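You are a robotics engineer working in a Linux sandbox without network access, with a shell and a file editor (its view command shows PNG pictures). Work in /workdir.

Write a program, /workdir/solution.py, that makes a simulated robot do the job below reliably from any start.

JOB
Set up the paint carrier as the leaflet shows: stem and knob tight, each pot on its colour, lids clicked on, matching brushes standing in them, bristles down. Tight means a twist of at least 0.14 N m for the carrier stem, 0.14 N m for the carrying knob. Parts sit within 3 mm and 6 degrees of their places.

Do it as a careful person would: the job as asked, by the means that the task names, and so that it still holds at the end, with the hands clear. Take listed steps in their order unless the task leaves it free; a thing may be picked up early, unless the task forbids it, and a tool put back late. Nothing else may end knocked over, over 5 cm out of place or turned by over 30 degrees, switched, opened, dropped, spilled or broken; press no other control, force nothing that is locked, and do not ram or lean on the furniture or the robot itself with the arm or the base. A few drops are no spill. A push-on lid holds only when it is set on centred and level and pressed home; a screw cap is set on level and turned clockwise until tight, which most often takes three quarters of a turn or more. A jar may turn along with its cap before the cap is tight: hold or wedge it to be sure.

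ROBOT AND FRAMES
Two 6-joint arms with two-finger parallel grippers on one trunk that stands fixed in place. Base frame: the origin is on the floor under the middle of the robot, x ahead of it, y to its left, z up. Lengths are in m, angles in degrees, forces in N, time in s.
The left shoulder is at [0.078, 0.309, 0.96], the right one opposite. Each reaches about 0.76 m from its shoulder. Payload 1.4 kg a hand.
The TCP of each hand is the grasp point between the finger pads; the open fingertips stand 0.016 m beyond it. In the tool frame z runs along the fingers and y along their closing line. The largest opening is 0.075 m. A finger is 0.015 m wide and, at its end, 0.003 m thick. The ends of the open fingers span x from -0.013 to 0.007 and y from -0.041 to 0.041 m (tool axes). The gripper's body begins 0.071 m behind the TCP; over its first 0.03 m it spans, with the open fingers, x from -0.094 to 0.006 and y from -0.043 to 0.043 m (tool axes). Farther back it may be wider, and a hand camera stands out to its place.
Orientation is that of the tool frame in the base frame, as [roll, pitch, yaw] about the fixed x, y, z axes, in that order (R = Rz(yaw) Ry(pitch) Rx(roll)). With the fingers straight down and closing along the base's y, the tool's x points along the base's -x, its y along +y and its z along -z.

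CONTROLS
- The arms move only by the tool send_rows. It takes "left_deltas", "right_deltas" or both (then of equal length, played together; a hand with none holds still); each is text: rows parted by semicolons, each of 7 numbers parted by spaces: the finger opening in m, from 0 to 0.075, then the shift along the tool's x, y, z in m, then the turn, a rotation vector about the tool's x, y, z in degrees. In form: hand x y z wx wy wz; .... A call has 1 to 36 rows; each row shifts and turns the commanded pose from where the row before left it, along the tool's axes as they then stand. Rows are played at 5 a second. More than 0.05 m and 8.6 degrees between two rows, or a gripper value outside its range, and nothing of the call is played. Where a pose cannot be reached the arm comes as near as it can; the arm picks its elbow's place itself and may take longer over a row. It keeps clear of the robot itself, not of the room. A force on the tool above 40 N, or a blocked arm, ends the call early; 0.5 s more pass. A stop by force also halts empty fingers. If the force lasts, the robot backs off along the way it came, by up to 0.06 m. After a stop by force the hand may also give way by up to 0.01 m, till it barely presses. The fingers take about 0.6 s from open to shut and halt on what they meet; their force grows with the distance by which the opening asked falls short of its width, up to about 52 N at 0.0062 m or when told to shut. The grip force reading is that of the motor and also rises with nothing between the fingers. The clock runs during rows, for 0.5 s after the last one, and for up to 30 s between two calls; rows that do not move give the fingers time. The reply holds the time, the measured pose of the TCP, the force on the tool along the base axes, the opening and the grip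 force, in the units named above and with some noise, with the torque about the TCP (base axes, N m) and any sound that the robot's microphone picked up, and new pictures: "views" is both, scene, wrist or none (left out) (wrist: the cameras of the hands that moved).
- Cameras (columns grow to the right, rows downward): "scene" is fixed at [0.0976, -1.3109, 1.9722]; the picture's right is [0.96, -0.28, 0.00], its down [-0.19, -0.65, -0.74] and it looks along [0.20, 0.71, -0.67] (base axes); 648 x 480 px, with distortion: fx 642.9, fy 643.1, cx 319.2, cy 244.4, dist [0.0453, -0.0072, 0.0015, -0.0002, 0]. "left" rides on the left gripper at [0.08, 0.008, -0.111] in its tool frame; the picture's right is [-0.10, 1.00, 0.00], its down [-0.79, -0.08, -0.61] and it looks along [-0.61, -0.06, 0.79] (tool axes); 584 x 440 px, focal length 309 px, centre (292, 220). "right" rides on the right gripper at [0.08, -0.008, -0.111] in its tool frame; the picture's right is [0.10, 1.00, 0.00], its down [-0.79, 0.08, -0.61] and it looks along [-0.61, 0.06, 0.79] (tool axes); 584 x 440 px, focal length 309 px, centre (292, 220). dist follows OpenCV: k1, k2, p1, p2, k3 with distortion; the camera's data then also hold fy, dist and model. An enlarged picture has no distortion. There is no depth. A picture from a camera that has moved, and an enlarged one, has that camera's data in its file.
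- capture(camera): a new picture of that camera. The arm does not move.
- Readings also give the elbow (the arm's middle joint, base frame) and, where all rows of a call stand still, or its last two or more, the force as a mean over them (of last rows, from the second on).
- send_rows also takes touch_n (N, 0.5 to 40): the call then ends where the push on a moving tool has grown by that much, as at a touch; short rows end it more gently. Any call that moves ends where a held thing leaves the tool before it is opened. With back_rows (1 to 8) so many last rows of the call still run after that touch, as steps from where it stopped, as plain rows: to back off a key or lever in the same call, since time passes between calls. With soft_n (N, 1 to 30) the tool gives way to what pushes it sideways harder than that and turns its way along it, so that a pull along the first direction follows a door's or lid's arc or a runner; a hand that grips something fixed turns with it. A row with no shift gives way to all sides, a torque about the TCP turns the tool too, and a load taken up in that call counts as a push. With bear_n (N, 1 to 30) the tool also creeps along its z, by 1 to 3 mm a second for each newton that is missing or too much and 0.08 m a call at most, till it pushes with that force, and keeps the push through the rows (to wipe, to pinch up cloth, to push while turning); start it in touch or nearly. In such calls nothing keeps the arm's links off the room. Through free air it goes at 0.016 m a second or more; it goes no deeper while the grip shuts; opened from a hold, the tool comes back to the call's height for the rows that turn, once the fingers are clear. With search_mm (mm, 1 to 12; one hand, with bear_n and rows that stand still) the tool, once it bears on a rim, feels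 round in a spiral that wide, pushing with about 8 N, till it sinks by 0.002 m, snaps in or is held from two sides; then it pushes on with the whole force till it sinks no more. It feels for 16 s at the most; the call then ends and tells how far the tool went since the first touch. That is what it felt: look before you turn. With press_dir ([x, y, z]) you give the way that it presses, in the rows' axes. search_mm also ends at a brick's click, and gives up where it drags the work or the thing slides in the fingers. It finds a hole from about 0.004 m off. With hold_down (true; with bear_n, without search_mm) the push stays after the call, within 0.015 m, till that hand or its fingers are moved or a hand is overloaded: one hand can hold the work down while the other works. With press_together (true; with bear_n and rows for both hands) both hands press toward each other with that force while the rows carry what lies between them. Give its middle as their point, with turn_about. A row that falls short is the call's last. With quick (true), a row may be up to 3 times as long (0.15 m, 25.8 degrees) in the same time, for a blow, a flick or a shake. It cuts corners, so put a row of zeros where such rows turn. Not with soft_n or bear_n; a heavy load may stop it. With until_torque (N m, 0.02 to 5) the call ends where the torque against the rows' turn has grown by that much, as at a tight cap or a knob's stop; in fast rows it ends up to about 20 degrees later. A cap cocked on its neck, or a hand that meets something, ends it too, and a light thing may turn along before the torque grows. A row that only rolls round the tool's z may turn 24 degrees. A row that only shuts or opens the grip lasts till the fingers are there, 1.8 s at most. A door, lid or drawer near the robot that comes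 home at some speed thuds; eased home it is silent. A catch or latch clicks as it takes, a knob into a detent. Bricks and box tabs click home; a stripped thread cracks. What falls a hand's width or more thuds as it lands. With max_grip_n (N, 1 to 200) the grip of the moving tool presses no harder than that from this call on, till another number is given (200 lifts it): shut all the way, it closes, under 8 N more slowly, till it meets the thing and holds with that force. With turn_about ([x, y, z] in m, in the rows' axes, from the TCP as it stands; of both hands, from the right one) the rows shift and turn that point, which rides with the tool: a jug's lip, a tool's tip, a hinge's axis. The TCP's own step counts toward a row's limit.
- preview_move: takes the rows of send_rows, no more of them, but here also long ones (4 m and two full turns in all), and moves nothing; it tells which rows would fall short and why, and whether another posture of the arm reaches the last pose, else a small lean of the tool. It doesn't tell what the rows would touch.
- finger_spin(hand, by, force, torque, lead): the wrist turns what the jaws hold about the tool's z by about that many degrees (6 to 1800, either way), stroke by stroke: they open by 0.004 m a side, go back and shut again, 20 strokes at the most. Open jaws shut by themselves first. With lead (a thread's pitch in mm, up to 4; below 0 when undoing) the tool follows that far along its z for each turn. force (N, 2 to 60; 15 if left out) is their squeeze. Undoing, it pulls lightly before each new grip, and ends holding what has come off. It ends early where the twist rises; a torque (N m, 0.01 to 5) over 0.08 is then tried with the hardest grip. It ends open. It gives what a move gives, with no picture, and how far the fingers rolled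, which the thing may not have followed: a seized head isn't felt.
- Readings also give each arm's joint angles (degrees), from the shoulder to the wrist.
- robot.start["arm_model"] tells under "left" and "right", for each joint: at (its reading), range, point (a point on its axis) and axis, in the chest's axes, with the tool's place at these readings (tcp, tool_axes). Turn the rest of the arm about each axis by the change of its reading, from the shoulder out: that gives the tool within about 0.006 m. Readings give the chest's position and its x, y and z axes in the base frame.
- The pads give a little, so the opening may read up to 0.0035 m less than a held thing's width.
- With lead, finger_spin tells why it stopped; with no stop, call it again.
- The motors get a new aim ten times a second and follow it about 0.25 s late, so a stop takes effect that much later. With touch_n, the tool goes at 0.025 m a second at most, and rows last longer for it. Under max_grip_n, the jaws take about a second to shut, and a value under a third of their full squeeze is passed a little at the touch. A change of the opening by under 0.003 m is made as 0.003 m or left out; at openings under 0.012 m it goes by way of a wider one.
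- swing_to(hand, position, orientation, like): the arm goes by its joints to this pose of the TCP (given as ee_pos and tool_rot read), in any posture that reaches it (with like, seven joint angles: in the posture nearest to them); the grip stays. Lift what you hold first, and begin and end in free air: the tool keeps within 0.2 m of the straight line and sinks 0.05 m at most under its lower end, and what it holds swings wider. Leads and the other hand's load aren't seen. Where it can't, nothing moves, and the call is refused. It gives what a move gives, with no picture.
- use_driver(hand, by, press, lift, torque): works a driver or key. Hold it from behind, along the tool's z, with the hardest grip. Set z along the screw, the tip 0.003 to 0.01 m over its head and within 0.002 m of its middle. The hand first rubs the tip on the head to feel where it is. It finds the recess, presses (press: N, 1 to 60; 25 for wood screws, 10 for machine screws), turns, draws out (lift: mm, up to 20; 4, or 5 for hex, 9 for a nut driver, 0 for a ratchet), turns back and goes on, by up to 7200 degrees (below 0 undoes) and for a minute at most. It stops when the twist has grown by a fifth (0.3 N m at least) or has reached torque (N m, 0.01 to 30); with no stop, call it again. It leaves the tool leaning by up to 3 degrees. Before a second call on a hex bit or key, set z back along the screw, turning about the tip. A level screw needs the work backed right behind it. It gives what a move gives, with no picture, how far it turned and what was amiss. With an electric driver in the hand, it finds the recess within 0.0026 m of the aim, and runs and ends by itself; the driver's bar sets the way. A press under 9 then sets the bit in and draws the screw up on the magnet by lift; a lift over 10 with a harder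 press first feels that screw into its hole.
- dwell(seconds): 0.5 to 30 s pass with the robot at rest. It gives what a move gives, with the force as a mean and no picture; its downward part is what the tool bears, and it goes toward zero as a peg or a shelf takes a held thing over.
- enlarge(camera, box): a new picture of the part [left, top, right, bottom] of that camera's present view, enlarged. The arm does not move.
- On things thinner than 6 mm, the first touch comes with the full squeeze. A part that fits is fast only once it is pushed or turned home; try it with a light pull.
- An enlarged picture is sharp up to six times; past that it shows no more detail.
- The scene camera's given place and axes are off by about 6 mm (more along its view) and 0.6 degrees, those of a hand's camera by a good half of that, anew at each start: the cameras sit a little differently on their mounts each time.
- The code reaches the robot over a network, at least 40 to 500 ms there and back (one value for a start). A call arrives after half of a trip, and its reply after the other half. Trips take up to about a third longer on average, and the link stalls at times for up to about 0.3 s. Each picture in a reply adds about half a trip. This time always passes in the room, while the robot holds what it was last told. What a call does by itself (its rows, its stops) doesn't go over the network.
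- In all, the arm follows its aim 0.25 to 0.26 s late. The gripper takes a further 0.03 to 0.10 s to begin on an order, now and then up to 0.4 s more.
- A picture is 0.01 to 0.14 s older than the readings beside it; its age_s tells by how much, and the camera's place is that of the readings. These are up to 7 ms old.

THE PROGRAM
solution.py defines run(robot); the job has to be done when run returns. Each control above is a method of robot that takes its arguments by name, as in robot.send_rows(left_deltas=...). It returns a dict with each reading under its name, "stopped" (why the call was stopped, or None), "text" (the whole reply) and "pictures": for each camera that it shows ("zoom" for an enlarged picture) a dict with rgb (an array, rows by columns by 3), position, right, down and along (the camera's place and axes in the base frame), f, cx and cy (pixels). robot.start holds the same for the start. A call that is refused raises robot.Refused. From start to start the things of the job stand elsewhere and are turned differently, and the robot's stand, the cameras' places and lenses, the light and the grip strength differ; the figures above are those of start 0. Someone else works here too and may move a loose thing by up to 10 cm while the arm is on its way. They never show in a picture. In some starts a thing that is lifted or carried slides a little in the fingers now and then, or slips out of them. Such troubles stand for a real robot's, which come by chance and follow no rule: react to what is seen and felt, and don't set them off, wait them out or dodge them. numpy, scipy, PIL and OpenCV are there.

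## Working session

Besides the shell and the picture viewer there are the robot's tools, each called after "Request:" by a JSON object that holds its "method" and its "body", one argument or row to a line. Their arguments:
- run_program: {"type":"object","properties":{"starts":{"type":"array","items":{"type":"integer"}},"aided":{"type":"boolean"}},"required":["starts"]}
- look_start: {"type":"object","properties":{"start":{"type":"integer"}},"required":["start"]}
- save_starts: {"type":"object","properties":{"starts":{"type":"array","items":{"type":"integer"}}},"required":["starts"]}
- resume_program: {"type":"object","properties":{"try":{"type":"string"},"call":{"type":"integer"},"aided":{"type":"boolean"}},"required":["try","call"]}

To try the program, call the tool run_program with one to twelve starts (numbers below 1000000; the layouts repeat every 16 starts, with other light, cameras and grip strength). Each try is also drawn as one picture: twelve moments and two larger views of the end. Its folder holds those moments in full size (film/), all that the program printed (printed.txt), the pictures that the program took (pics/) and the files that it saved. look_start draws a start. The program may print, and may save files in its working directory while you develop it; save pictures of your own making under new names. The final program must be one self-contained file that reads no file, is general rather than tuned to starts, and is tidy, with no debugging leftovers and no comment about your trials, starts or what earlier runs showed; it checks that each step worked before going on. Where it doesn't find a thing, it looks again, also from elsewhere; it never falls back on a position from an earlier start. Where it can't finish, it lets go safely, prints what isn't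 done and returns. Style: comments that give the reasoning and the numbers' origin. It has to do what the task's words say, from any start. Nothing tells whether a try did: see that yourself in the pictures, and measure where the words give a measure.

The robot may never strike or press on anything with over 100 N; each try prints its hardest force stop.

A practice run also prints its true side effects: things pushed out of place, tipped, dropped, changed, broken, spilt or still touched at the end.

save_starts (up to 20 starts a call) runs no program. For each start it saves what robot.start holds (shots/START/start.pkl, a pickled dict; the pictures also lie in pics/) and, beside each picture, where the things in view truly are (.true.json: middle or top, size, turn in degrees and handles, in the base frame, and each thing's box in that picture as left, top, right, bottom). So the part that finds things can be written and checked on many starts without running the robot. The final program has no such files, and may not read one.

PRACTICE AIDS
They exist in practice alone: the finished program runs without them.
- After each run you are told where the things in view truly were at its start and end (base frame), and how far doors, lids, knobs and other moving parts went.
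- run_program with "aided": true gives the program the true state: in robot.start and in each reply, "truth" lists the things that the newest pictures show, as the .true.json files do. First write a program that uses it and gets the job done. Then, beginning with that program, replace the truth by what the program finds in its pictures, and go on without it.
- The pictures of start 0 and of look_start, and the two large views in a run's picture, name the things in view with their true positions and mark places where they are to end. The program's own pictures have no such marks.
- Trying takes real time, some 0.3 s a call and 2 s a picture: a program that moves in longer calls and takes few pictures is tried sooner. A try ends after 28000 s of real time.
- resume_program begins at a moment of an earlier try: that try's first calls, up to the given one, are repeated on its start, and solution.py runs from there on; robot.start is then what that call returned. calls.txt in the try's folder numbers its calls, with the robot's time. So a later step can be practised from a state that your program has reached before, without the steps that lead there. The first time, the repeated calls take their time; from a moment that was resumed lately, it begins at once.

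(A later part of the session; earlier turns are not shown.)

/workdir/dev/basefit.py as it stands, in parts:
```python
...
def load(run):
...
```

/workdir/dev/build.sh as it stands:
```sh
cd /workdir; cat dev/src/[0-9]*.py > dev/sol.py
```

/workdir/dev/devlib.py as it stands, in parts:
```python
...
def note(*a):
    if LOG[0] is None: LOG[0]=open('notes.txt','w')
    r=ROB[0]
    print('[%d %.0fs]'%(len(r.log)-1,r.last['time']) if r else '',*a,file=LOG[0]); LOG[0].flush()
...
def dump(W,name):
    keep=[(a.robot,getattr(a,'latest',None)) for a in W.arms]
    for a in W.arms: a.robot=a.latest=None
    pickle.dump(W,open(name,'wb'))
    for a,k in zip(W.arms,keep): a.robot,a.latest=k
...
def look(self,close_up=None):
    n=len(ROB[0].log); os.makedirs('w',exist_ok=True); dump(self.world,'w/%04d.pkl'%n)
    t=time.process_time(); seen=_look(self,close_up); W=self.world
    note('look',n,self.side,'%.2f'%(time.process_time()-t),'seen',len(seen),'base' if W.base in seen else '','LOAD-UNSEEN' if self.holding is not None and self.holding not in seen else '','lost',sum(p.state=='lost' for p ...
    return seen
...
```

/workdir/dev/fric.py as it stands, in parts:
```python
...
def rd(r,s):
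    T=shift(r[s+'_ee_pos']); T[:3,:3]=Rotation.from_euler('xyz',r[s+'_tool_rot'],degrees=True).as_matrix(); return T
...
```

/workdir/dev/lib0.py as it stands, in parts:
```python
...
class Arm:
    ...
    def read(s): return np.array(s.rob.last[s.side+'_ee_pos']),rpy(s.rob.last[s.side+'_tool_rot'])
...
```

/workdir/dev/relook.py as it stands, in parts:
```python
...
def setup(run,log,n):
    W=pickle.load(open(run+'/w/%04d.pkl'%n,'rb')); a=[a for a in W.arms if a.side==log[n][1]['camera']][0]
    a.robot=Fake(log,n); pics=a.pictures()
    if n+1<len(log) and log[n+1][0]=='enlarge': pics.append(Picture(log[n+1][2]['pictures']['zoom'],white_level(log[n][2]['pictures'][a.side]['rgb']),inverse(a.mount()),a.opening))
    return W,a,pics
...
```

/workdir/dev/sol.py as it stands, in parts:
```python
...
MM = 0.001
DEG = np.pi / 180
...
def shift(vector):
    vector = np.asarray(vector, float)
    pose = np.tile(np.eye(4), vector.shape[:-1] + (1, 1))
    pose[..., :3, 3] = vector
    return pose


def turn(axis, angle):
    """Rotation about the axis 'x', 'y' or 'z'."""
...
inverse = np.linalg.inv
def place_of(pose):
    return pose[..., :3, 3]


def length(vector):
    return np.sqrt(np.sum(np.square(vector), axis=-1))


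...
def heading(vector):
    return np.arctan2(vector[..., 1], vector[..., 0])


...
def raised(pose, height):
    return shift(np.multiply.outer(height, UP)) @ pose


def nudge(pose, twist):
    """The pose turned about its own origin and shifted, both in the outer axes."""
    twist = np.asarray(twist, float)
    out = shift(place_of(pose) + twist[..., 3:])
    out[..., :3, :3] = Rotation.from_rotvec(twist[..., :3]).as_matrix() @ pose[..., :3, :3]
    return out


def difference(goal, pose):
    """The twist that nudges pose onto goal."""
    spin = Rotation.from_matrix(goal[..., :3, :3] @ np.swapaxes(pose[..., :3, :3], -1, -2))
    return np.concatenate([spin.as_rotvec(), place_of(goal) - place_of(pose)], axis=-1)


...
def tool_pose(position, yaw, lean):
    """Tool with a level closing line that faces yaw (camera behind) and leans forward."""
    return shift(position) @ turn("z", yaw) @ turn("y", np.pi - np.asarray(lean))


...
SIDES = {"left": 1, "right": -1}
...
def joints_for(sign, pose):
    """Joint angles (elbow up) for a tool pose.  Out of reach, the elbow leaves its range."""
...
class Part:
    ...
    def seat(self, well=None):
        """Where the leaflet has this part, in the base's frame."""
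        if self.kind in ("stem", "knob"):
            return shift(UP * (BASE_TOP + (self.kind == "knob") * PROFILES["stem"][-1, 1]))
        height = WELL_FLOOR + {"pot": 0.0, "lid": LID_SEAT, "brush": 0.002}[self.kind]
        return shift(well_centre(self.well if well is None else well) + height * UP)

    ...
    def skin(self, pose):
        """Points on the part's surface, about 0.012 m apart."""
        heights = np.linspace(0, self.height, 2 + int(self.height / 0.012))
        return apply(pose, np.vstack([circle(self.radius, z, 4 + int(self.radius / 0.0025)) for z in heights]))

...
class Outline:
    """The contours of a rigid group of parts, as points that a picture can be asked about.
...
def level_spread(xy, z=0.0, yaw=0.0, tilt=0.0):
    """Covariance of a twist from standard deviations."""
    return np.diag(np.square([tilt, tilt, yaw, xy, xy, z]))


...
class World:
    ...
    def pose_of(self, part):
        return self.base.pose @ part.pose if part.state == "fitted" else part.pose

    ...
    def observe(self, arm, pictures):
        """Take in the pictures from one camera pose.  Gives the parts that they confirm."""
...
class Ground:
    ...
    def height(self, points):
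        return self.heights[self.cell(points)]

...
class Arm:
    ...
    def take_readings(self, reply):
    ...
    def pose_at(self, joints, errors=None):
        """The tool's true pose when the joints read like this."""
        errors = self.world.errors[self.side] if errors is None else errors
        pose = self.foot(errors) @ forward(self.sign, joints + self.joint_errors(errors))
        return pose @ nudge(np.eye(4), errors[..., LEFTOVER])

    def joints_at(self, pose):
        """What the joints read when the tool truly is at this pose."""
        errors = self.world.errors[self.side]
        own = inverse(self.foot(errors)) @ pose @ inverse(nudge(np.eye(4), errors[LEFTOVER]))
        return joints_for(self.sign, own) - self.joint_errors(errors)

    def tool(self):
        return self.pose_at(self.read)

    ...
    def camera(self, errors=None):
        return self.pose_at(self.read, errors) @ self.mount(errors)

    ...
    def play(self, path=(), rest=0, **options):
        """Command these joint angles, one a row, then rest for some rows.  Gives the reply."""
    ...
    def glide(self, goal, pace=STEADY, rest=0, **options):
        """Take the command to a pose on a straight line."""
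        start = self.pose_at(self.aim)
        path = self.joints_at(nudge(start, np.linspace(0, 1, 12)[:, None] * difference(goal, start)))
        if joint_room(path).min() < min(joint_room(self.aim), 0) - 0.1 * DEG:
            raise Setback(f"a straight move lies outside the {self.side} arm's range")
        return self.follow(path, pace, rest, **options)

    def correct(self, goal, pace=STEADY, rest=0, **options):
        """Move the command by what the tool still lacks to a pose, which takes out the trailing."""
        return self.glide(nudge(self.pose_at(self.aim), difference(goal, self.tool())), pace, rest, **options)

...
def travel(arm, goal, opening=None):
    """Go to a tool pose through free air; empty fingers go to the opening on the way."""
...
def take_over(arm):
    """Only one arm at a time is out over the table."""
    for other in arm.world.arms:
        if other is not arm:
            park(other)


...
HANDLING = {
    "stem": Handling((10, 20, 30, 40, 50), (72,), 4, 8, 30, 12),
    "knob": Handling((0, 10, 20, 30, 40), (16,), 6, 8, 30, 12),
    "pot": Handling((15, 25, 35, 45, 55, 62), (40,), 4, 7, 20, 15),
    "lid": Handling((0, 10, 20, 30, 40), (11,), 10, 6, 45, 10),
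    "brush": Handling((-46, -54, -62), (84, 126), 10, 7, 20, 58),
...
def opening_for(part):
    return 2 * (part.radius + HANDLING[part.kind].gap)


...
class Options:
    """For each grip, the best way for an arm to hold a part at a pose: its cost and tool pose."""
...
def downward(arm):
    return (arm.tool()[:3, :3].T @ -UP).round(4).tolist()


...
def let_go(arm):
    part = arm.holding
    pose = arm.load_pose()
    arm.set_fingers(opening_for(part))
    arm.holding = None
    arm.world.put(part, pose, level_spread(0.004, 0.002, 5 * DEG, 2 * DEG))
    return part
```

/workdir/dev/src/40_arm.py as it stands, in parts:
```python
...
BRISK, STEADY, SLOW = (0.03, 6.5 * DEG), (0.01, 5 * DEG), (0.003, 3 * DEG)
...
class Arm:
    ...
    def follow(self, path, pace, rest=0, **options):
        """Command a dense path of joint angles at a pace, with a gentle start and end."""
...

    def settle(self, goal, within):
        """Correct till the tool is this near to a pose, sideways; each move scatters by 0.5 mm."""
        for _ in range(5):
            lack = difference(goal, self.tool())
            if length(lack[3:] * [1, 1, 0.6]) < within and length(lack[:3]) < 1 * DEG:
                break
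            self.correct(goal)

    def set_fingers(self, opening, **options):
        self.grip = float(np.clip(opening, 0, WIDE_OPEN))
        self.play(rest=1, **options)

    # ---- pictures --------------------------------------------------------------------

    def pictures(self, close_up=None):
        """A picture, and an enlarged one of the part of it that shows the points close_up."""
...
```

```bash
cd /workdir; cat > dev/steps.py <<'E'
import sys; sys.path.insert(0,'/workdir/dev')
from fric import *
run,s,a,b=sys.argv[1],sys.argv[2],int(sys.argv[3]),int(sys.argv[4])
log=pickle.load(open(run+'/log.pkl','rb')); sg=SIDES[s]
f=lambda v,n=1:' '.join('%5.*f'%(n,x) for x in v)
T=rd(log[0][2],s); R0=T
for i,(n,k,r) in enumerate(log):
    if n=='send_rows' and s+'_deltas' in k:
        T0=T; rows=np.array([x.split() for x in k[s+'_deltas'].split(';')],float)
        for row in rows: T=T@nudge(np.eye(4),np.r_[row[4:]*DEG,row[1:4]])
        R=rd(r,s)
        if a<=i<=b: print('%3d %2d'%(i,len(rows)),'cmd',f(difference(T,T0)[3:]/MM),'act',f(difference(R,R0)[3:]/MM),'lack',f(difference(T,R)[3:]/MM),'q',f((joints_for(sg,T)-joints_for(sg,R))/DEG,2),'F',f(r[s+'_contact_force']))
        R0=R
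E
python dev/steps.py runs/009_start6 left 69 114
```

```text
 69 17 cmd 198.5 -305.3 -123.5 act 196.1 -304.6 -121.5 lack   0.2  -1.2  -2.1 q  0.23  0.15  0.31 -0.61  0.11 -0.18 F   0.7   0.0   1.1
 72  7 cmd   0.2  -2.5 -47.1 act  -0.1  -3.0 -46.8 lack   0.5  -0.7  -2.4 q -0.01  0.32  0.13 -0.55 -0.35 -0.52 F  -0.9   1.0   1.3
 74  2 cmd  -0.1   0.1  -3.4 act   0.4  -0.1  -4.3 lack   0.0  -0.6  -1.4 q -0.05  0.12  0.21 -0.43 -0.41 -0.35 F   0.0  -0.4   0.5
 75  1 cmd  -0.3   1.1   0.6 act   0.1   0.5  -0.4 lack  -0.4   0.0  -0.5 q -0.12 -0.07  0.26 -0.27 -0.37 -0.21 F  -1.5   1.0  -0.2
 76  1 cmd  -0.3   0.9   1.0 act  -0.1   1.1  -0.1 lack  -0.5  -0.1   0.6 q -0.01 -0.22  0.21 -0.08 -0.12 -0.03 F   2.0  -1.1  -0.7
 77  1 cmd   0.0   0.0   0.0 act  -0.1  -0.3   0.1 lack  -0.4   0.2   0.5 q -0.06 -0.27  0.34 -0.25 -0.15 -0.07 F  -0.5  -0.4  -0.3
 78  5 cmd   0.0   0.1  20.0 act  -0.4   0.2  18.3 lack   0.0   0.1   2.2 q -0.03 -0.46  0.18 -0.02 -0.05 -0.04 F   1.5   0.2  -1.0
 81 16 cmd -49.6 -307.9  40.3 act -49.1 -307.9  43.3 lack  -0.5   0.1  -0.8 q  0.05  0.05  0.07  0.00  0.10  0.14 F  -4.5   4.8  -2.0
 84  4 cmd  -2.5   3.9 -17.6 act  -3.6   5.3 -18.8 lack   0.6  -1.4   0.4 q  0.09 -0.30  0.53 -0.73  0.16  0.05 F   2.7  -4.2   0.4
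 85  1 cmd   1.4  -0.9   1.7 act   0.5  -0.2   0.1 lack   1.5  -2.0   2.0 q  0.08 -0.12 -0.14 -0.41  0.19 -0.06 F  -0.6  -0.1  -0.8
 86  1 cmd   1.0  -0.6   1.6 act   2.0  -3.4   5.9 lack   0.5   0.7  -2.4 q -0.03 -0.26  1.03 -0.83  0.14 -0.24 F  -3.1   3.9  -1.2
 87  2 cmd  -1.4   2.6  -4.8 act  -1.8   3.7  -7.8 lack   0.9  -0.3   0.6 q  0.03  0.59 -1.27  0.81  0.15 -0.41 F   0.1  -0.7  -0.3
 88  2 cmd   1.0  -0.8   3.5 act   2.6  -2.8   6.2 lack  -0.7   1.7  -2.1 q -0.02 -0.40  1.21 -0.57  0.07 -0.22 F  -3.6   3.9  -0.3
 91  2 cmd  -1.8   1.7  -2.9 act  -3.2   4.2  -5.3 lack   0.7  -0.8   0.3 q  0.04  0.17 -0.39  0.04  0.09 -0.27 F   3.0  -5.2   1.0
 92  2 cmd   1.5  -2.1   2.6 act   1.9  -3.6   4.4 lack   0.3   0.7  -1.5 q -0.06  0.08  0.18 -0.13 -0.05 -0.36 F  -3.9   3.6  -0.4
 93  1 cmd  -0.8   1.3  -2.3 act  -0.9   2.6  -4.8 lack   0.4  -0.6   1.0 q  0.01  0.12 -0.44  0.21 -0.03 -0.05 F   0.6  -1.6   0.3
 94  1 cmd   0.6  -1.0   2.7 act   2.7  -1.3   4.7 lack  -1.8  -0.3  -1.1 q  0.12 -0.19  0.58 -0.28 -0.10  0.17 F  -4.1   5.0  -1.5
 95  1 cmd  -1.6   0.9  -2.2 act  -1.3   1.5  -2.9 lack  -2.0  -0.9  -0.4 q  0.19 -0.28  0.62 -0.36 -0.12  0.14 F  -0.9   1.1  -0.8
 98  1 cmd  -1.2  -1.6   1.3 act  -2.1  -0.8  -1.0 lack  -1.1  -1.7   1.9 q  0.12 -0.27  0.11 -0.13 -0.20  0.31 F  -0.5   1.0  -1.4
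 99  1 cmd   0.0  -1.2   2.3 act   1.0  -1.8   3.8 lack  -2.1  -1.1   0.4 q  0.15 -0.36  0.60 -0.33 -0.21  0.38 F  -3.2   3.9  -0.5
100  1 cmd  -1.1   0.6  -1.8 act  -2.4   1.4  -3.3 lack  -0.8  -1.9   1.9 q  0.09  0.00 -0.41  0.17 -0.24  0.34 F   3.1  -3.2   0.2
101  1 cmd   1.4  -0.8   1.8 act   2.5  -2.8   4.5 lack  -1.9   0.1  -0.8 q  0.02 -0.05  0.25  0.07 -0.32  0.33 F  -3.2   4.4  -1.4
102  2 cmd  -1.1   2.1  -3.2 act  -1.6   1.5  -3.6 lack  -1.4   0.7  -0.4 q -0.03 -0.17  0.38  0.03 -0.33  0.02 F  -0.7   1.8  -0.5
105  4 cmd  -0.2  -0.7  -1.5 act   0.2   0.0   0.0 lack  -1.8  -0.0  -1.8 q  0.08  0.10  0.19  0.03 -0.21  0.09 F  -2.7   3.2  -0.8
106  5 cmd  -0.3  -0.2  -2.7 act   0.0  -0.2  -3.9 lack  -2.1  -0.1  -0.6 q  0.15  0.03  0.04  0.23 -0.05  0.12 F   2.0  -2.2   1.4
107  3 cmd  -0.3  -0.1  -0.5 act   0.0   0.0   0.0 lack  -2.4  -0.2  -1.1 q  0.24 -0.02  0.25  0.08  0.11  0.16 F   3.1  -1.7   0.8
108  4 cmd  -0.3  -0.1  -2.0 act  -0.8  -0.5  -2.4 lack  -1.9   0.2  -0.6 q  0.12  0.13 -0.14  0.41 -0.04  0.20 F   2.9  -2.9   0.4
109  3 cmd   0.4   0.2  -0.7 act   0.9   0.4  -0.4 lack  -2.4   0.1  -0.9 q  0.17  0.13 -0.09  0.40 -0.06  0.08 F  -2.0   2.3  -1.0
110  4 cmd   0.1   0.3  -1.9 act  -0.6  -0.2  -1.1 lack  -1.7   0.6  -1.7 q  0.07  0.26 -0.16  0.39 -0.07  0.08 F   1.2  -1.4   0.9
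111  5 cmd   0.4   0.2  -2.2 act   0.5   0.6  -3.3 lack  -1.7   0.2  -0.6 q  0.11  0.26 -0.40  0.58 -0.09  0.02 F   1.6  -2.0  -0.8
112  3 cmd   0.3  -0.0  -0.6 act   0.3  -0.3   1.3 lack  -1.8   0.5  -2.5 q  0.09  0.12  0.29 -0.02 -0.10  0.00 F  -1.8   2.4  -0.2
113  6 cmd  -0.0   0.3  -3.6 act  -0.4   1.2  -3.3 lack  -1.4  -0.4  -2.8 q  0.15  0.35 -0.06  0.02 -0.01 -0.04 F   3.2  -3.4   4.5
114  4 cmd   0.8  -0.8  -1.3 act   0.4  -0.1  -0.3 lack  -1.0  -1.1  -3.8 q  0.19  0.04  0.78 -0.87  0.08 -0.02 F  -4.0   3.7   1.9
```

```bash
cd /workdir; cat >> dev/devlib.py <<'E'
def revive(robot,path):
    W=pickle.load(open('/workdir/runs/'+path,'rb'))
    for a in W.arms: a.robot=robot
    if 'left_ee_pos' not in robot.start: robot.dwell(seconds=.5)
    for a in W.arms: a.take_readings(robot.last)
    return W
E
cat > solution.py <<'E'
import sys; sys.path.insert(0,'/workdir/dev')
from devlib import *
@wrap_run
def run(robot):
    W=World(); W.arms=[Arm(robot,s,W) for s in ('right','left')]
    rng=np.random.default_rng(1); out={}
    for a,T in ((W.arms[1],tool_pose([.39,-.11,.2],-50*DEG,20*DEG)),(W.arms[0],tool_pose([.42,-.2,.16],30*DEG,30*DEG))):
        take_over(a); travel(a,T)
        for rep in range(4):
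            for st in ((1,1,0),(.5,1,0),(1,6,0),(.5,4,0),(.6,1,3),(.33,1,0),(1,2,4)):
                G=shift(rng.normal(size=3)*[.003,.003,0])@T
                a.glide(raised(T,.016)); a.correct(G); e=[difference(G,a.tool())]
                for it in range(5):
                    S=a.pose_at(a.aim); a.play(a.joints_at(nudge(S,np.linspace(0,st[0],st[1]+1)[1:,None]*e[-1])),st[2]); e.append(difference(G,a.tool()))
                out.setdefault((a.side,st),[]).append(e)
    for k,e in out.items():
        e=np.array(e); note(k,'xy',length(e[...,3:5]).mean(0)/MM,'z',np.abs(e[...,5]).mean(0)/MM,'min',length(e[...,3:5]).min(1)/MM)
E
```

```text
(no output)
```

Request:
{"method": "run_program", "body": {
  "starts": [6],
  "aided": true
}}

```text
start 6: the program ran to its end; ended at 3 s after 1 calls; force stops 0; side effects: none; picture: runs/010_start6/film.png
truly, at the start (base frame, m): carrier base middle [0.387, -0.114, 0.761], turned -161.0 degrees; red pot middle [0.545, 0.276, 0.771], turned -90.0 degrees; red stubby brush middle [0.502, -0.361, 0.756], turned -86.0 degrees; yellow pot middle [0.44, 0.104, 0.771], turned -90.0 degrees; yellow stubby brush middle [0.508, -0.457, 0.756], turned -86.0 degrees; green pot middle [0.56, 0.093, 0.771], turned -61.0 degrees; green stubby brush middle [0.498, -0.313, 0.756], turned -86.0 degrees; blue pot middle [0.44, 0.276, 0.771], turned -90.0 degrees; blue stubby brush middle [0.505, -0.409, 0.756], turned -86.0 degrees; purple pot middle [0.729, 0.158, 0.767], turned 137.0 degrees; purple stubby brush middle [0.511, -0.505, 0.756], turned -86.0 degrees; funnel lid middle [0.335, 0.276, 0.752], turned 90.0 degrees; funnel lid middle [0.335, 0.19, 0.752], turned 90.0 degrees; funnel lid middle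 [0.335, 0.104, 0.752], turned 90.0 degrees; funnel lid middle [0.338, -0.334, 0.752], turned 94.0 degrees; funnel lid middle [0.325, -0.443, 0.752], turned -10.0 degrees
truly, at the end (base frame, m): carrier base middle [0.387, -0.114, 0.761], turned -161.0 degrees; red pot middle [0.545, 0.276, 0.771], turned -90.0 degrees; red stubby brush middle [0.502, -0.361, 0.756], turned -86.0 degrees; yellow pot middle [0.44, 0.104, 0.771], turned -90.0 degrees; yellow stubby brush middle [0.508, -0.457, 0.756], turned -86.0 degrees; green pot middle [0.56, 0.093, 0.771], turned -61.0 degrees; green stubby brush middle [0.498, -0.313, 0.756], turned -86.0 degrees; blue pot middle [0.44, 0.276, 0.771], turned -90.0 degrees; blue stubby brush middle [0.505, -0.409, 0.756], turned -86.0 degrees; purple pot middle [0.729, 0.158, 0.767], turned 137.0 degrees; purple stubby brush middle [0.511, -0.505, 0.756], turned -86.0 degrees; funnel lid middle [0.335, 0.276, 0.752], turned 90.0 degrees; funnel lid middle [0.335, 0.19, 0.752], turned 90.0 degrees; funnel lid middle [0.335, 0.104, 0.752], turned 90.0 degrees; funnel lid middle [0.338, -0.334, 0.752], turned 94.0 degrees; funnel lid middle [0.325, -0.443, 0.752], turned -10.0 degrees
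e 44, in run
    try: main(rob)
         ~~~~^^^^^
  File "solution.py", line 8, in run
    take_over(a); travel(a,T)
                  ~~~~~~^^^^^
  File "/workdir/dev/sol.py", line 1236, in travel
    raise Setback(f"no clear way for the {arm.side} arm")
sol.Setback: no clear way for the left arm
```

```bash
cd /workdir; cat runs/010_start6/notes.txt | cut -c1-220
```

```text
[1 3s] Traceback (most recent call last):
  File "/workdir/dev/devlib.py", line 44, in run
    try: main(rob)
         ~~~~^^^^^
  File "solution.py", line 8, in run
    take_over(a); travel(a,T)
                  ~~~~~~^^^^^
  File "/workdir/dev/sol.py", line 1236, in travel
    raise Setback(f"no clear way for the {arm.side} arm")
sol.Setback: no clear way for the left arm
```

```bash
cd /workdir; sed -i 's/\[.39,-.11,.2\]/[.39,-.10,.13]/' solution.py; python - <<'E'
import sys; sys.path.insert(0,'/workdir/dev')
from devlib import *
print(joints_for(1,tool_pose([.39,-.10,.87],-50*DEG,20*DEG))/DEG); W=pickle.load(open('runs/009_start6/on.pkl','rb')); print(W.arms[1].read/DEG)
E
```

```text
[50.49 51.25 55.78 52.97 90.17  0.46]
[51.4  60.22 44.79 58.58 91.1   4.17]
```

Request:
{"method": "run_program", "body": {
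  "starts": [6],
  "aided": true
}}

```text
start 6: the program ran to its end; ended at 566 s after 396 calls; force stops 0; side effects: none; picture: runs/011_start6/film.png
truly, at the start (base frame, m): carrier base middle [0.387, -0.114, 0.761], turned -161.0 degrees; red pot middle [0.545, 0.276, 0.771], turned -90.0 degrees; red stubby brush middle [0.502, -0.361, 0.756], turned -86.0 degrees; yellow pot middle [0.44, 0.104, 0.771], turned -90.0 degrees; yellow stubby brush middle [0.508, -0.457, 0.756], turned -86.0 degrees; green pot middle [0.56, 0.093, 0.771], turned -61.0 degrees; green stubby brush middle [0.498, -0.313, 0.756], turned -86.0 degrees; blue pot middle [0.44, 0.276, 0.771], turned -90.0 degrees; blue stubby brush middle [0.505, -0.409, 0.756], turned -86.0 degrees; purple pot middle [0.729, 0.158, 0.767], turned 137.0 degrees; purple stubby brush middle [0.511, -0.505, 0.756], turned -86.0 degrees; funnel lid middle [0.335, 0.276, 0.752], turned 90.0 degrees; funnel lid middle [0.335, 0.19, 0.752], turned 90.0 degrees; funnel lid middle [0.335, 0.104, 0.752], turned 90.0 degrees; funnel lid middle [0.338, -0.334, 0.752], turned 94.0 degrees; funnel lid middle [0.325, -0.443, 0.752], turned -10.0 degrees
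truly, at the end (base frame, m): carrier base middle [0.387, -0.114, 0.761], turned -161.0 degrees; red pot middle [0.545, 0.276, 0.771], turned -90.0 degrees; red stubby brush middle [0.502, -0.361, 0.756], turned -86.0 degrees; yellow pot middle [0.44, 0.104, 0.771], turned -90.0 degrees; yellow stubby brush middle [0.508, -0.457, 0.756], turned -86.0 degrees; green pot middle [0.56, 0.093, 0.771], turned -61.0 degrees; green stubby brush middle [0.498, -0.313, 0.756], turned -86.0 degrees; blue pot middle [0.44, 0.276, 0.771], turned -90.0 degrees; blue stubby brush middle [0.505, -0.409, 0.756], turned -86.0 degrees; purple pot middle [0.729, 0.158, 0.767], turned 137.0 degrees; purple stubby brush middle [0.511, -0.505, 0.756], turned -86.0 degrees; funnel lid middle [0.335, 0.276, 0.752], turned 90.0 degrees; funnel lid middle [0.335, 0.19, 0.752], turned 90.0 degrees; funnel lid middle [0.335, 0.104, 0.752], turned 90.0 degrees; funnel lid middle [0.338, -0.334, 0.752], turned 94.0 degrees; funnel lid middle [0.325, -0.443, 0.752], turned -10.0 degrees
```

```bash
cd /workdir; cat runs/011_start6/notes.txt | cut -c1-220
```

```text
[396 566s] ('left', (1, 1, 0)) xy [2.26 0.61 1.59 1.26 0.96 1.13] z [2.2  1.3  2.11 0.86 1.29 1.22] min [0.41 0.75 0.46 0.47]
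[396 566s] ('left', (0.5, 1, 0)) xy [2.28 1.08 1.35 1.18 1.63 0.94] z [1.91 1.14 1.9  1.51 1.56 0.62] min [1.   0.46 0.42 0.84]
[396 566s] ('left', (1, 6, 0)) xy [2.44 1.62 1.01 1.31 2.27 2.06] z [2.73 2.86 1.08 1.01 2.42 3.16] min [0.96 0.84 0.59 1.08]
[396 566s] ('left', (0.5, 4, 0)) xy [2.55 1.07 1.04 0.55 1.61 1.23] z [2.15 1.28 1.76 0.61 1.6  1.79] min [0.38 0.39 0.35 0.24]
[396 566s] ('left', (0.6, 1, 3)) xy [2.28 1.11 0.71 1.14 0.57 0.77] z [1.4  0.63 0.52 0.53 0.45 1.22] min [0.41 0.26 0.15 0.37]
[396 566s] ('left', (0.33, 1, 0)) xy [1.39 1.22 1.07 1.31 1.05 1.08] z [2.2  1.57 1.24 1.21 0.76 0.57] min [0.91 0.6  0.69 1.4 ]
[396 566s] ('left', (1, 2, 4)) xy [1.46 0.88 1.46 1.25 2.25 1.58] z [4.47 1.45 1.74 1.4  2.67 2.11] min [1.11 0.63 0.47 0.37]
[396 566s] ('right', (1, 1, 0)) xy [1.01 0.55 0.77 0.77 0.58 0.62] z [2.91 0.36 0.89 0.44 0.44 0.78] min [0.28 0.23 0.3  0.73]
[396 566s] ('right', (0.5, 1, 0)) xy [1.3  0.95 0.63 0.91 0.93 0.97] z [2.47 0.94 0.52 0.66 0.81 0.51] min [0.68 0.51 0.58 0.5 ]
[396 566s] ('right', (1, 6, 0)) xy [1.1  1.   1.42 0.98 0.74 0.58] z [3.41 1.72 1.08 0.24 0.57 0.47] min [0.36 0.22 0.4  0.7 ]
[396 566s] ('right', (0.5, 4, 0)) xy [1.85 1.4  0.91 0.93 0.7  1.12] z [2.39 0.49 1.18 0.63 0.23 0.19] min [0.54 0.66 0.66 0.17]
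[396 566s] ('right', (0.6, 1, 3)) xy [1.91 0.75 1.17 0.39 0.61 0.41] z [1.94 0.85 1.07 0.59 0.72 0.44] min [0.21 0.19 0.58 0.28]
[396 566s] ('right', (0.33, 1, 0)) xy [2.11 1.64 1.11 0.78 0.67 0.64] z [2.75 0.86 0.35 0.47 0.55 0.36] min [0.93 0.13 0.64 0.75]
[396 566s] ('right', (1, 2, 4)) xy [1.2  0.74 0.9  0.98 0.83 1.35] z [2.68 0.35 1.34 0.7  0.66 1.03] min [0.05 0.35 0.35 0.49]
```

```bash
cd /workdir; python - <<'E'
s=open('/workdir/dev/src/40_arm.py').read()
a=s.index('    def settle(self'); b=s.index('    def set_fingers')
s=s[:a]+'''    def settle(self, goal, within):
        """Correct till the tool is this near to a pose sideways, and twice that in height.
        The soft joints overshoot a small step, so each step is 0.6 of what is lacking."""
        for _ in range(6):
            lack = difference(goal, self.tool())
            if max(length(lack[3:5]), abs(lack[5]) / 2) < within and length(lack[:3]) < 1 * DEG:
                break
            if length(lack[3:]) > 0.005 or length(lack[:3]) > 3 * DEG:
                self.correct(goal, rest=1)
            else:
                self.play([self.joints_at(nudge(self.pose_at(self.aim), 0.6 * lack))], rest=2)

'''+s[b:]
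open('/workdir/dev/src/40_arm.py','w').write(s)
E
cat > dev/src/85_screw.py <<'E'


class Swing:
    """The widest clockwise stroke that either arm can make round the base's axis with a hold
    on the stem or the knob: arm, grip, the yaw at which it begins, and its angle."""

    def __init__(self, world, part):
        self.part, self.angle, best = part, 0.0, 0.0
        self.axis = shift(place_of(world.base.pose @ part.seat()))
        for arm in world.arms:
            for grip, costs in zip(HANDLING[part.kind].grips, Options(arm, part, self.axis).round):
                for first in range(len(costs)):
                    run = costs[first - np.arange(17)]
                    count = np.argmin(np.r_[run < 6, False])
                    if count > 1 and count - run[:count].mean() > best:
                        best = count - run[:count].mean()
                        self.arm, self.grip, self.first, self.angle = arm, grip, first * 10 * DEG, (count - 1) * 10 * DEG

    def tool(self, turned):
        return self.axis @ turn("z", self.first - turned) @ self.grip
E
sh dev/build.sh
cat > solution.py <<'E'
import sys; sys.path.insert(0,'/workdir/dev')
from devlib import *
def tr(robot,names=('carrier base','carrier stem')):
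    for l in robot.log[::-1][:3]:
        T=[(t['name'],t['centre'],t['yaw'],t['tilt']) for t in l[2].get('truth',[]) if t['name'] in names]
        if T: return T
def around(a,axis,ang,dz=0):
    s=np.linspace(0,1,20); return a.joints_at(raised(axis@turn('z',-ang*s)@inverse(axis)@a.pose_at(a.aim),dz*s))
@wrap_run
def run(robot):
    W=revive(robot,'009_start6/on.pkl'); L=W.arms[1]; p=W.stem
    let_go(L); p.state='fitted'; p.pose=p.seat()
    sw=Swing(W,p); a=sw.arm; note(a.side,sw.first/DEG,sw.angle/DEG,sw.grip[:3,2])
    take_over(a); travel(a,raised(sw.tool(0),.002),opening_for(p)); a.look(); dump(W,'ready.pkl'); note('ready')
    for k in range(6):
        sw.axis=shift(place_of(W.base.pose@p.seat()))
        a.settle(raised(sw.tool(0),.002),.0008); a.set_fingers(0,max_grip_n=40); z0=a.tool()[2,3]
        for i in range(4):
            r=a.follow(around(a,sw.axis,sw.angle/4),STEADY,rest=2,bear_n=6,press_dir=downward(a))
            a.pictures(p.skin(W.pose_of(p))); note(k,i,'dz %.1f'%((a.tool()[2,3]-z0)/MM),'yaw %.0f'%(heading(a.tool()[:3,1])/DEG),a.force,a.torque,r[a.side+'_grasp_force'],tr(robot))
        a.set_fingers(opening_for(p))
        a.glide(raised(sw.tool(sw.angle),.002))
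        a.follow(a.joints_at(raised(sw.tool(np.linspace(sw.angle,0,20)),.002)),BRISK); a.look(); dump(W,'s%d.pkl'%k); note('stroke done')
E
```

```text
(no output)
```

Request:
{"method": "resume_program", "body": {
  "try": "009_start6",
  "call": 116,
  "aided": true
}}

```text
start 6: the program ran to its end; ended at 350 s after 115 calls; force stops 0; side effects: none; picture: runs/012_start6/film.png
truly, at the start (base frame, m): carrier base middle [0.387, -0.114, 0.761], turned -161.0 degrees; red pot middle [0.545, 0.276, 0.771], turned -90.0 degrees; red stubby brush middle [0.502, -0.361, 0.756], turned -86.0 degrees; yellow pot middle [0.44, 0.104, 0.771], turned -90.0 degrees; yellow stubby brush middle [0.508, -0.457, 0.756], turned -86.0 degrees; green pot middle [0.56, 0.093, 0.771], turned -61.0 degrees; green stubby brush middle [0.498, -0.313, 0.756], turned -86.0 degrees; blue pot middle [0.44, 0.276, 0.771], turned -90.0 degrees; blue stubby brush middle [0.505, -0.409, 0.756], turned -86.0 degrees; purple pot middle [0.729, 0.158, 0.767], turned 137.0 degrees; purple stubby brush middle [0.511, -0.505, 0.756], turned -86.0 degrees; funnel lid middle [0.335, 0.276, 0.752], turned 90.0 degrees; funnel lid middle [0.335, 0.19, 0.752], turned 90.0 degrees; funnel lid middle [0.335, 0.104, 0.752], turned 90.0 degrees; funnel lid middle [0.338, -0.334, 0.752], turned 94.0 degrees; funnel lid middle [0.325, -0.443, 0.752], turned -10.0 degrees
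truly, at the end (base frame, m): carrier base middle [0.387, -0.114, 0.761], turned -161.0 degrees; red pot middle [0.545, 0.276, 0.771], turned -90.0 degrees; red stubby brush middle [0.502, -0.361, 0.756], turned -86.0 degrees; yellow pot middle [0.44, 0.104, 0.771], turned -90.0 degrees; yellow stubby brush middle [0.508, -0.457, 0.756], turned -86.0 degrees; green pot middle [0.56, 0.093, 0.771], turned -61.0 degrees; green stubby brush middle [0.498, -0.313, 0.756], turned -86.0 degrees; blue pot middle [0.44, 0.276, 0.771], turned -90.0 degrees; blue stubby brush middle [0.505, -0.409, 0.756], turned -86.0 degrees; purple pot middle [0.729, 0.158, 0.767], turned 137.0 degrees; purple stubby brush middle [0.511, -0.505, 0.756], turned -86.0 degrees; funnel lid middle [0.335, 0.276, 0.752], turned 90.0 degrees; funnel lid middle [0.335, 0.19, 0.752], turned 90.0 degrees; funnel lid middle [0.335, 0.104, 0.752], turned 90.0 degrees; funnel lid middle [0.338, -0.334, 0.752], turned 94.0 degrees; funnel lid middle [0.325, -0.443, 0.752], turned -10.0 degrees
```

```bash
cd /workdir; ls runs | tail -1; grep -v ' look ' runs/$(ls runs | tail -1)/notes.txt | sed 's/carrier //g' | cut -c1-240
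```

```text
012_start6
[1 170s] right 110.0 160.0 [ 0.17  0.   -0.98]
[4 184s] ready
[9 190s] 0 0 dz -0.8 yaw 161 [-0.55 -0.18  9.33] [-0.01 -0.09  0.07] 36.6 [('base', [0.387, -0.114, 0.761], -161.0, 0)]
[12 194s] 0 1 dz -0.6 yaw 121 [2.3  0.86 7.88] [-0.11  0.21  0.03] 36.6 [('base', [0.387, -0.114, 0.761], -161.0, 0)]
[15 198s] 0 2 dz -1.0 yaw 81 [ 0.66 -0.18  7.73] [-0.05  0.05  0.04] 36.5 [('base', [0.387, -0.114, 0.761], -161.0, 0)]
[18 202s] 0 3 dz -1.4 yaw 41 [ 0.77 -0.18  8.01] [-0.13  0.04  0.01] 36.7 [('base', [0.387, -0.114, 0.761], -161.0, 0)]
[22 211s] stroke done
[27 218s] 1 0 dz -0.7 yaw 161 [-1.68 -1.24  6.19] [-0.11  0.02  0.  ] 36.3 [('base', [0.387, -0.114, 0.761], -161.0, 0)]
[30 221s] 1 1 dz -0.9 yaw 121 [-0.16 -0.72  7.22] [-0.15  0.07  0.01] 36.0 [('base', [0.387, -0.114, 0.761], -161.0, 0)]
[33 225s] 1 2 dz -1.3 yaw 81 [-1.65 -0.98  5.84] [-0.04 -0.08  0.06] 35.8 [('base', [0.387, -0.114, 0.761], -161.0, 0)]
[36 229s] 1 3 dz -2.0 yaw 41 [-0.94 -0.93  5.45] [-0.04 -0.09 -0.01] 36.7 [('base', [0.387, -0.114, 0.761], -161.0, 0)]
[40 238s] stroke done
[46 246s] 2 0 dz -0.6 yaw 161 [2.19 0.69 7.88] [-0.01  0.29  0.06] 37.2 [('base', [0.387, -0.114, 0.761], -161.0, 0)]
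[49 249s] 2 1 dz -0.9 yaw 121 [-0.27 -0.68  8.34] [0.   0.06 0.04] 37.1 [('base', [0.387, -0.114, 0.761], -161.0, 0)]
[52 253s] 2 2 dz -1.2 yaw 81 [ 0.03 -0.84  7.58] [ 0.12 -0.05  0.03] 36.5 [('base', [0.387, -0.114, 0.761], -161.0, 0)]
[55 257s] 2 3 dz -2.0 yaw 41 [-1.09 -2.16  8.03] [ 0.11 -0.04  0.05] 36.9 [('base', [0.387, -0.114, 0.761], -161.0, 0)]
[59 266s] stroke done
[64 273s] 3 0 dz -1.0 yaw 161 [ 0.33 -0.28  7.28] [0.01 0.11 0.04] 35.8 [('base', [0.387, -0.114, 0.761], -161.0, 0)]
[67 276s] 3 1 dz -1.3 yaw 121 [-1.14 -0.74  6.04] [ 0.   -0.03  0.07] 35.5 [('base', [0.387, -0.114, 0.761], -161.0, 0)]
[70 280s] 3 2 dz -1.6 yaw 81 [-2.05 -1.44  5.96] [-0.02 -0.07  0.05] 35.9 [('base', [0.387, -0.114, 0.761], -161.0, 0)]
[73 284s] 3 3 dz -2.0 yaw 41 [2.05 1.56 7.45] [-0.28  0.21  0.06] 35.6 [('base', [0.387, -0.114, 0.761], -161.0, 0)]
[77 293s] stroke done
[82 300s] 4 0 dz -0.3 yaw 161 [1.16 0.16 7.62] [0.03 0.12 0.03] 36.6 [('base', [0.387, -0.114, 0.761], -161.0, 0)]
[85 304s] 4 1 dz -0.5 yaw 121 [ 0.89 -0.13  7.9 ] [-0.01  0.17  0.07] 36.9 [('base', [0.387, -0.114, 0.761], -161.0, 0)]
[88 308s] 4 2 dz -0.8 yaw 81 [-1.46 -1.61  5.85] [ 0.1  -0.16  0.03] 36.8 [('base', [0.387, -0.114, 0.761], -161.0, 0)]
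[91 311s] 4 3 dz -1.7 yaw 41 [-1.91 -1.61  5.11] [ 0.05 -0.23  0.03] 37.8 [('base', [0.387, -0.114, 0.761], -161.0, 0)]
[95 320s] stroke done
[102 329s] 5 0 dz -0.9 yaw 161 [-1.7  -0.85  7.36] [ 0.12 -0.13  0.  ] 36.6 [('base', [0.387, -0.114, 0.761], -161.0, 0)]
[105 333s] 5 1 dz -1.3 yaw 121 [-1.72 -1.54  7.72] [ 0.06 -0.06  0.03] 36.8 [('base', [0.387, -0.114, 0.761], -161.0, 0)]
[108 337s] 5 2 dz -1.7 yaw 81 [-1.01 -0.3   6.13] [-0.08  0.05  0.05] 36.9 [('base', [0.387, -0.114, 0.761], -161.0, 0)]
[111 341s] 5 3 dz -1.8 yaw 41 [-0.59 -0.55  6.04] [-0.11  0.06  0.01] 37.0 [('base', [0.387, -0.114, 0.761], -161.0, 0)]
[115 350s] stroke done
```

```bash
cd /workdir; cat > /tmp/b.py <<'E'
import sys; sys.path.insert(0,'/workdir/dev')
from relook import *
run='runs/012_start6'; log=pickle.load(open(run+'/log.pkl','rb')); ims=[]
for n in (4,22,40,59,77,95,115):
    W,a,pics=setup(run,log,n); W.observe(a,pics); p=W.stem
    g=inverse(a.camera())@W.pose_of(p); m=Outline([(p,np.eye(4))],[]).fit(pics,g,level_spread(.003,.003,.01,.01))
    print(n,m and (place_of(inverse(g)@m.pose)/MM,m.support),[(t['name'],t['centre'],t['yaw']) for t in log[n][2]['truth'] if 'carrier' in t['name']])
for n in (4,22,115): ims.append(log[n][2]['pictures']['right']['rgb'][...,::-1])
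cv2.imwrite('dev/m.png',np.hstack(ims))
print(log[10][2]['text'][:200]); print([l[2]['text'][-100:] for l in log if 'sound' in l[2].get('text','')])
E
python /tmp/b.py
```

```text
4 (array([ 1.35, -0.06,  1.  ]), np.float64(0.9176470588235294)) [('carrier base', [0.387, -0.114, 0.761], -161.0)]
22 (array([1.29, 0.01, 0.86]), np.float64(0.875)) [('carrier base', [0.387, -0.114, 0.761], -161.0)]
40 (array([ 1.57, -0.05,  0.13]), np.float64(0.8522727272727273)) [('carrier base', [0.387, -0.114, 0.761], -161.0)]
59 (array([ 1.28, -0.07, -0.36]), np.float64(0.8850574712643678)) [('carrier base', [0.387, -0.114, 0.761], -161.0)]
77 (array([ 0.49,  0.14, -0.44]), np.float64(0.8045977011494253)) [('carrier base', [0.387, -0.114, 0.761], -161.0)]
95 (array([ 0.85, -0.08, -1.29]), np.float64(0.9080459770114943)) [('carrier base', [0.387, -0.114, 0.761], -161.0)]
115 (array([ 0.77,  0.05, -1.73]), np.float64(0.8604651162790697)) [('carrier base', [0.387, -0.114, 0.761], -161.0)]
time: 194.1
left_ee_pos: [0.2407, 0.4974, 0.9853]
left_tool_rot: [179.3, 8.3, -133.0]
left_contact_force: [0.4, 0.3, -0.4]
left_mean force: [0.6, 0.49, -0.05]
left_torque: [0.03, 0.0, 0.04]
left_openi
[]
```

View /workdir/dev/m.png

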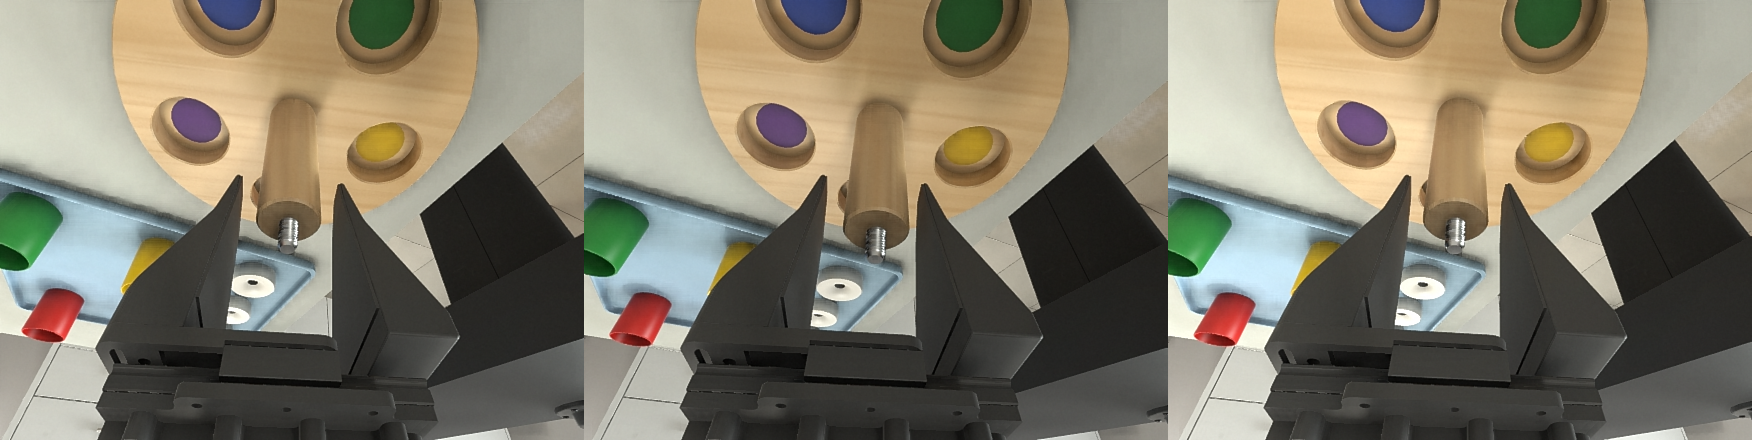

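```bash
cd /workdir; head -2 runs/012_start6/calls.txt; tail -2 runs/012_start6/calls.txt; python - <<'E'
s=open('solution.py').read()
a=s.index("    W=revive"); b=s.index("    for k in range(6)")
s=s[:a]+"    W=revive(robot,'012_start6/s5.pkl'); p=W.stem; sw=Swing(W,p); a=sw.arm; note(a.side,sw.first/DEG,sw.angle/DEG)\n"+s[b:].replace('range(6)','range(4)').replace("a.pictures(p.skin(W.pose_of(p)))","a.pictures()")
open('solution.py','w').write(s)
E
```

```text
1 4.5 s send_rows
2 7.2 s send_rows
230 349.8 s send_rows
231 350.0 s capture
```

Request:
{"method": "resume_program", "body": {
  "try": "012_start6",
  "call": 231,
  "aided": true
}}

```text
start 6: the program ran to its end; ended at 459 s after 60 calls; force stops 0; side effects: none; picture: runs/013_start6/film.png
truly, at the start (base frame, m): carrier base middle [0.387, -0.114, 0.761], turned -161.0 degrees; red pot middle [0.545, 0.276, 0.771], turned -90.0 degrees; red stubby brush middle [0.502, -0.361, 0.756], turned -86.0 degrees; yellow pot middle [0.44, 0.104, 0.771], turned -90.0 degrees; yellow stubby brush middle [0.508, -0.457, 0.756], turned -86.0 degrees; green pot middle [0.56, 0.093, 0.771], turned -61.0 degrees; green stubby brush middle [0.498, -0.313, 0.756], turned -86.0 degrees; blue pot middle [0.44, 0.276, 0.771], turned -90.0 degrees; blue stubby brush middle [0.505, -0.409, 0.756], turned -86.0 degrees; purple pot middle [0.729, 0.158, 0.767], turned 137.0 degrees; purple stubby brush middle [0.511, -0.505, 0.756], turned -86.0 degrees; funnel lid middle [0.335, 0.276, 0.752], turned 90.0 degrees; funnel lid middle [0.335, 0.19, 0.752], turned 90.0 degrees; funnel lid middle [0.335, 0.104, 0.752], turned 90.0 degrees; funnel lid middle [0.338, -0.334, 0.752], turned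 94.0 degrees; funnel lid middle [0.325, -0.443, 0.752], turned -10.0 degrees
truly, at the end (base frame, m): carrier base middle [0.386, -0.114, 0.761], turned -162.0 degrees; red pot middle [0.545, 0.276, 0.771], turned -90.0 degrees; red stubby brush middle [0.502, -0.361, 0.756], turned -86.0 degrees; yellow pot middle [0.44, 0.104, 0.771], turned -90.0 degrees; yellow stubby brush middle [0.508, -0.457, 0.756], turned -86.0 degrees; green pot middle [0.56, 0.093, 0.771], turned -61.0 degrees; green stubby brush middle [0.498, -0.313, 0.756], turned -86.0 degrees; blue pot middle [0.44, 0.276, 0.771], turned -90.0 degrees; blue stubby brush middle [0.505, -0.409, 0.756], turned -86.0 degrees; purple pot middle [0.729, 0.158, 0.767], turned 137.0 degrees; purple stubby brush middle [0.511, -0.505, 0.756], turned -86.0 degrees; funnel lid middle [0.335, 0.276, 0.752], turned 90.0 degrees; funnel lid middle [0.335, 0.19, 0.752], turned 90.0 degrees; funnel lid middle [0.335, 0.104, 0.752], turned 90.0 degrees; funnel lid middle [0.338, -0.334, 0.752], turned 94.0 degrees; funnel lid middle [0.325, -0.443, 0.752], turned -10.0 degrees
```

```bash
cd /workdir; ls runs | tail -1; grep -v ' look ' runs/$(ls runs | tail -1)/notes.txt | sed 's/carrier //g' | cut -c1-240
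```

```text
013_start6
[0 350s] right 110.0 160.0
[4 356s] 0 0 dz -0.5 yaw 161 [ 0.39 -0.12  8.61] [-0.07  0.27  0.03] 37.0 [('base', [0.387, -0.114, 0.761], -161.0, 0), ('stem', [0.387, -0.114, 0.817], 156.0, 0)]
[6 359s] 0 1 dz -0.6 yaw 121 [ 0.42 -0.32  9.04] [0.02 0.03 0.03] 36.7 [('base', [0.387, -0.114, 0.761], -161.0, 0)]
[8 363s] 0 2 dz -0.8 yaw 82 [-1.3  -1.69  5.74] [0.04 0.   0.22] 37.5 [('base', [0.387, -0.114, 0.761], -161.0, 0), ('stem', [0.387, -0.114, 0.817], 77.0, 0)]
[10 367s] 0 3 dz -2.5 yaw 42 [ 1.63 -0.52  8.55] [0.01 0.   0.26] 37.3 [('base', [0.387, -0.114, 0.761], -161.0, 0), ('stem', [0.387, -0.114, 0.817], 67.0, 0)]
[14 376s] stroke done
[19 383s] 1 0 dz -2.3 yaw 163 [-1.17 -1.03  5.4 ] [-0.03  0.15  0.35] 36.5 [('base', [0.387, -0.114, 0.761], -161.0, 0), ('stem', [0.387, -0.114, 0.817], 66.0, 0)]
[21 387s] 1 1 dz -4.0 yaw 123 [0.75 0.41 7.38] [-0.13 -0.04  0.44] 36.8 [('base', [0.387, -0.114, 0.761], -161.0, 0)]
[23 390s] 1 2 dz -6.8 yaw 83 [1.8  0.95 8.19] [-0.12  0.03  0.34] 37.4 [('base', [0.387, -0.114, 0.761], -161.0, 0), ('stem', [0.387, -0.114, 0.817], 66.0, 0)]
[25 394s] 1 3 dz -9.1 yaw 42 [-0.92 -0.51  7.22] [-0.05  0.    0.27] 37.4 [('base', [0.387, -0.114, 0.761], -161.0, 0), ('stem', [0.387, -0.114, 0.817], 66.0, 0)]
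[29 403s] stroke done
[34 411s] 2 0 dz -1.6 yaw 163 [1.16 0.88 7.  ] [-0.03  0.29  0.38] 37.2 [('base', [0.386, -0.114, 0.761], -161.0, 0), ('stem', [0.386, -0.114, 0.817], 66.0, 0)]
[36 414s] 2 1 dz -3.7 yaw 123 [1.37 0.   8.62] [0.   0.11 0.43] 36.7 [('base', [0.386, -0.114, 0.761], -162.0, 0)]
[38 418s] 2 2 dz -6.0 yaw 83 [-1.2  -1.65  6.24] [0.05 0.01 0.34] 37.0 [('base', [0.386, -0.114, 0.761], -162.0, 0), ('stem', [0.386, -0.114, 0.817], 66.0, 0)]
[40 421s] 2 3 dz -8.4 yaw 42 [1.73 0.85 8.73] [ 0.02 -0.03  0.27] 37.3 [('base', [0.386, -0.114, 0.761], -162.0, 0), ('stem', [0.386, -0.114, 0.817], 66.0, 0)]
[44 430s] stroke done
[50 439s] 3 0 dz -1.1 yaw 163 [-0.36  0.94  6.91] [-0.06  0.17  0.4 ] 36.6 [('base', [0.386, -0.114, 0.761], -162.0, 0), ('stem', [0.386, -0.114, 0.817], 66.0, 0)]
[52 443s] 3 1 dz -3.2 yaw 124 [-2.64 -0.78  6.97] [0.   0.01 0.44] 36.8 [('base', [0.386, -0.114, 0.761], -162.0, 0)]
[54 446s] 3 2 dz -5.3 yaw 83 [0.19 0.38 7.52] [0.   0.02 0.36] 36.8 [('base', [0.386, -0.114, 0.761], -162.0, 0), ('stem', [0.386, -0.114, 0.817], 65.0, 0)]
[56 450s] 3 3 dz -7.9 yaw 42 [1.22 1.54 7.52] [-0.15  0.08  0.28] 37.0 [('base', [0.386, -0.114, 0.761], -162.0, 0), ('stem', [0.386, -0.114, 0.817], 65.0, 0)]
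[60 459s] stroke done
```

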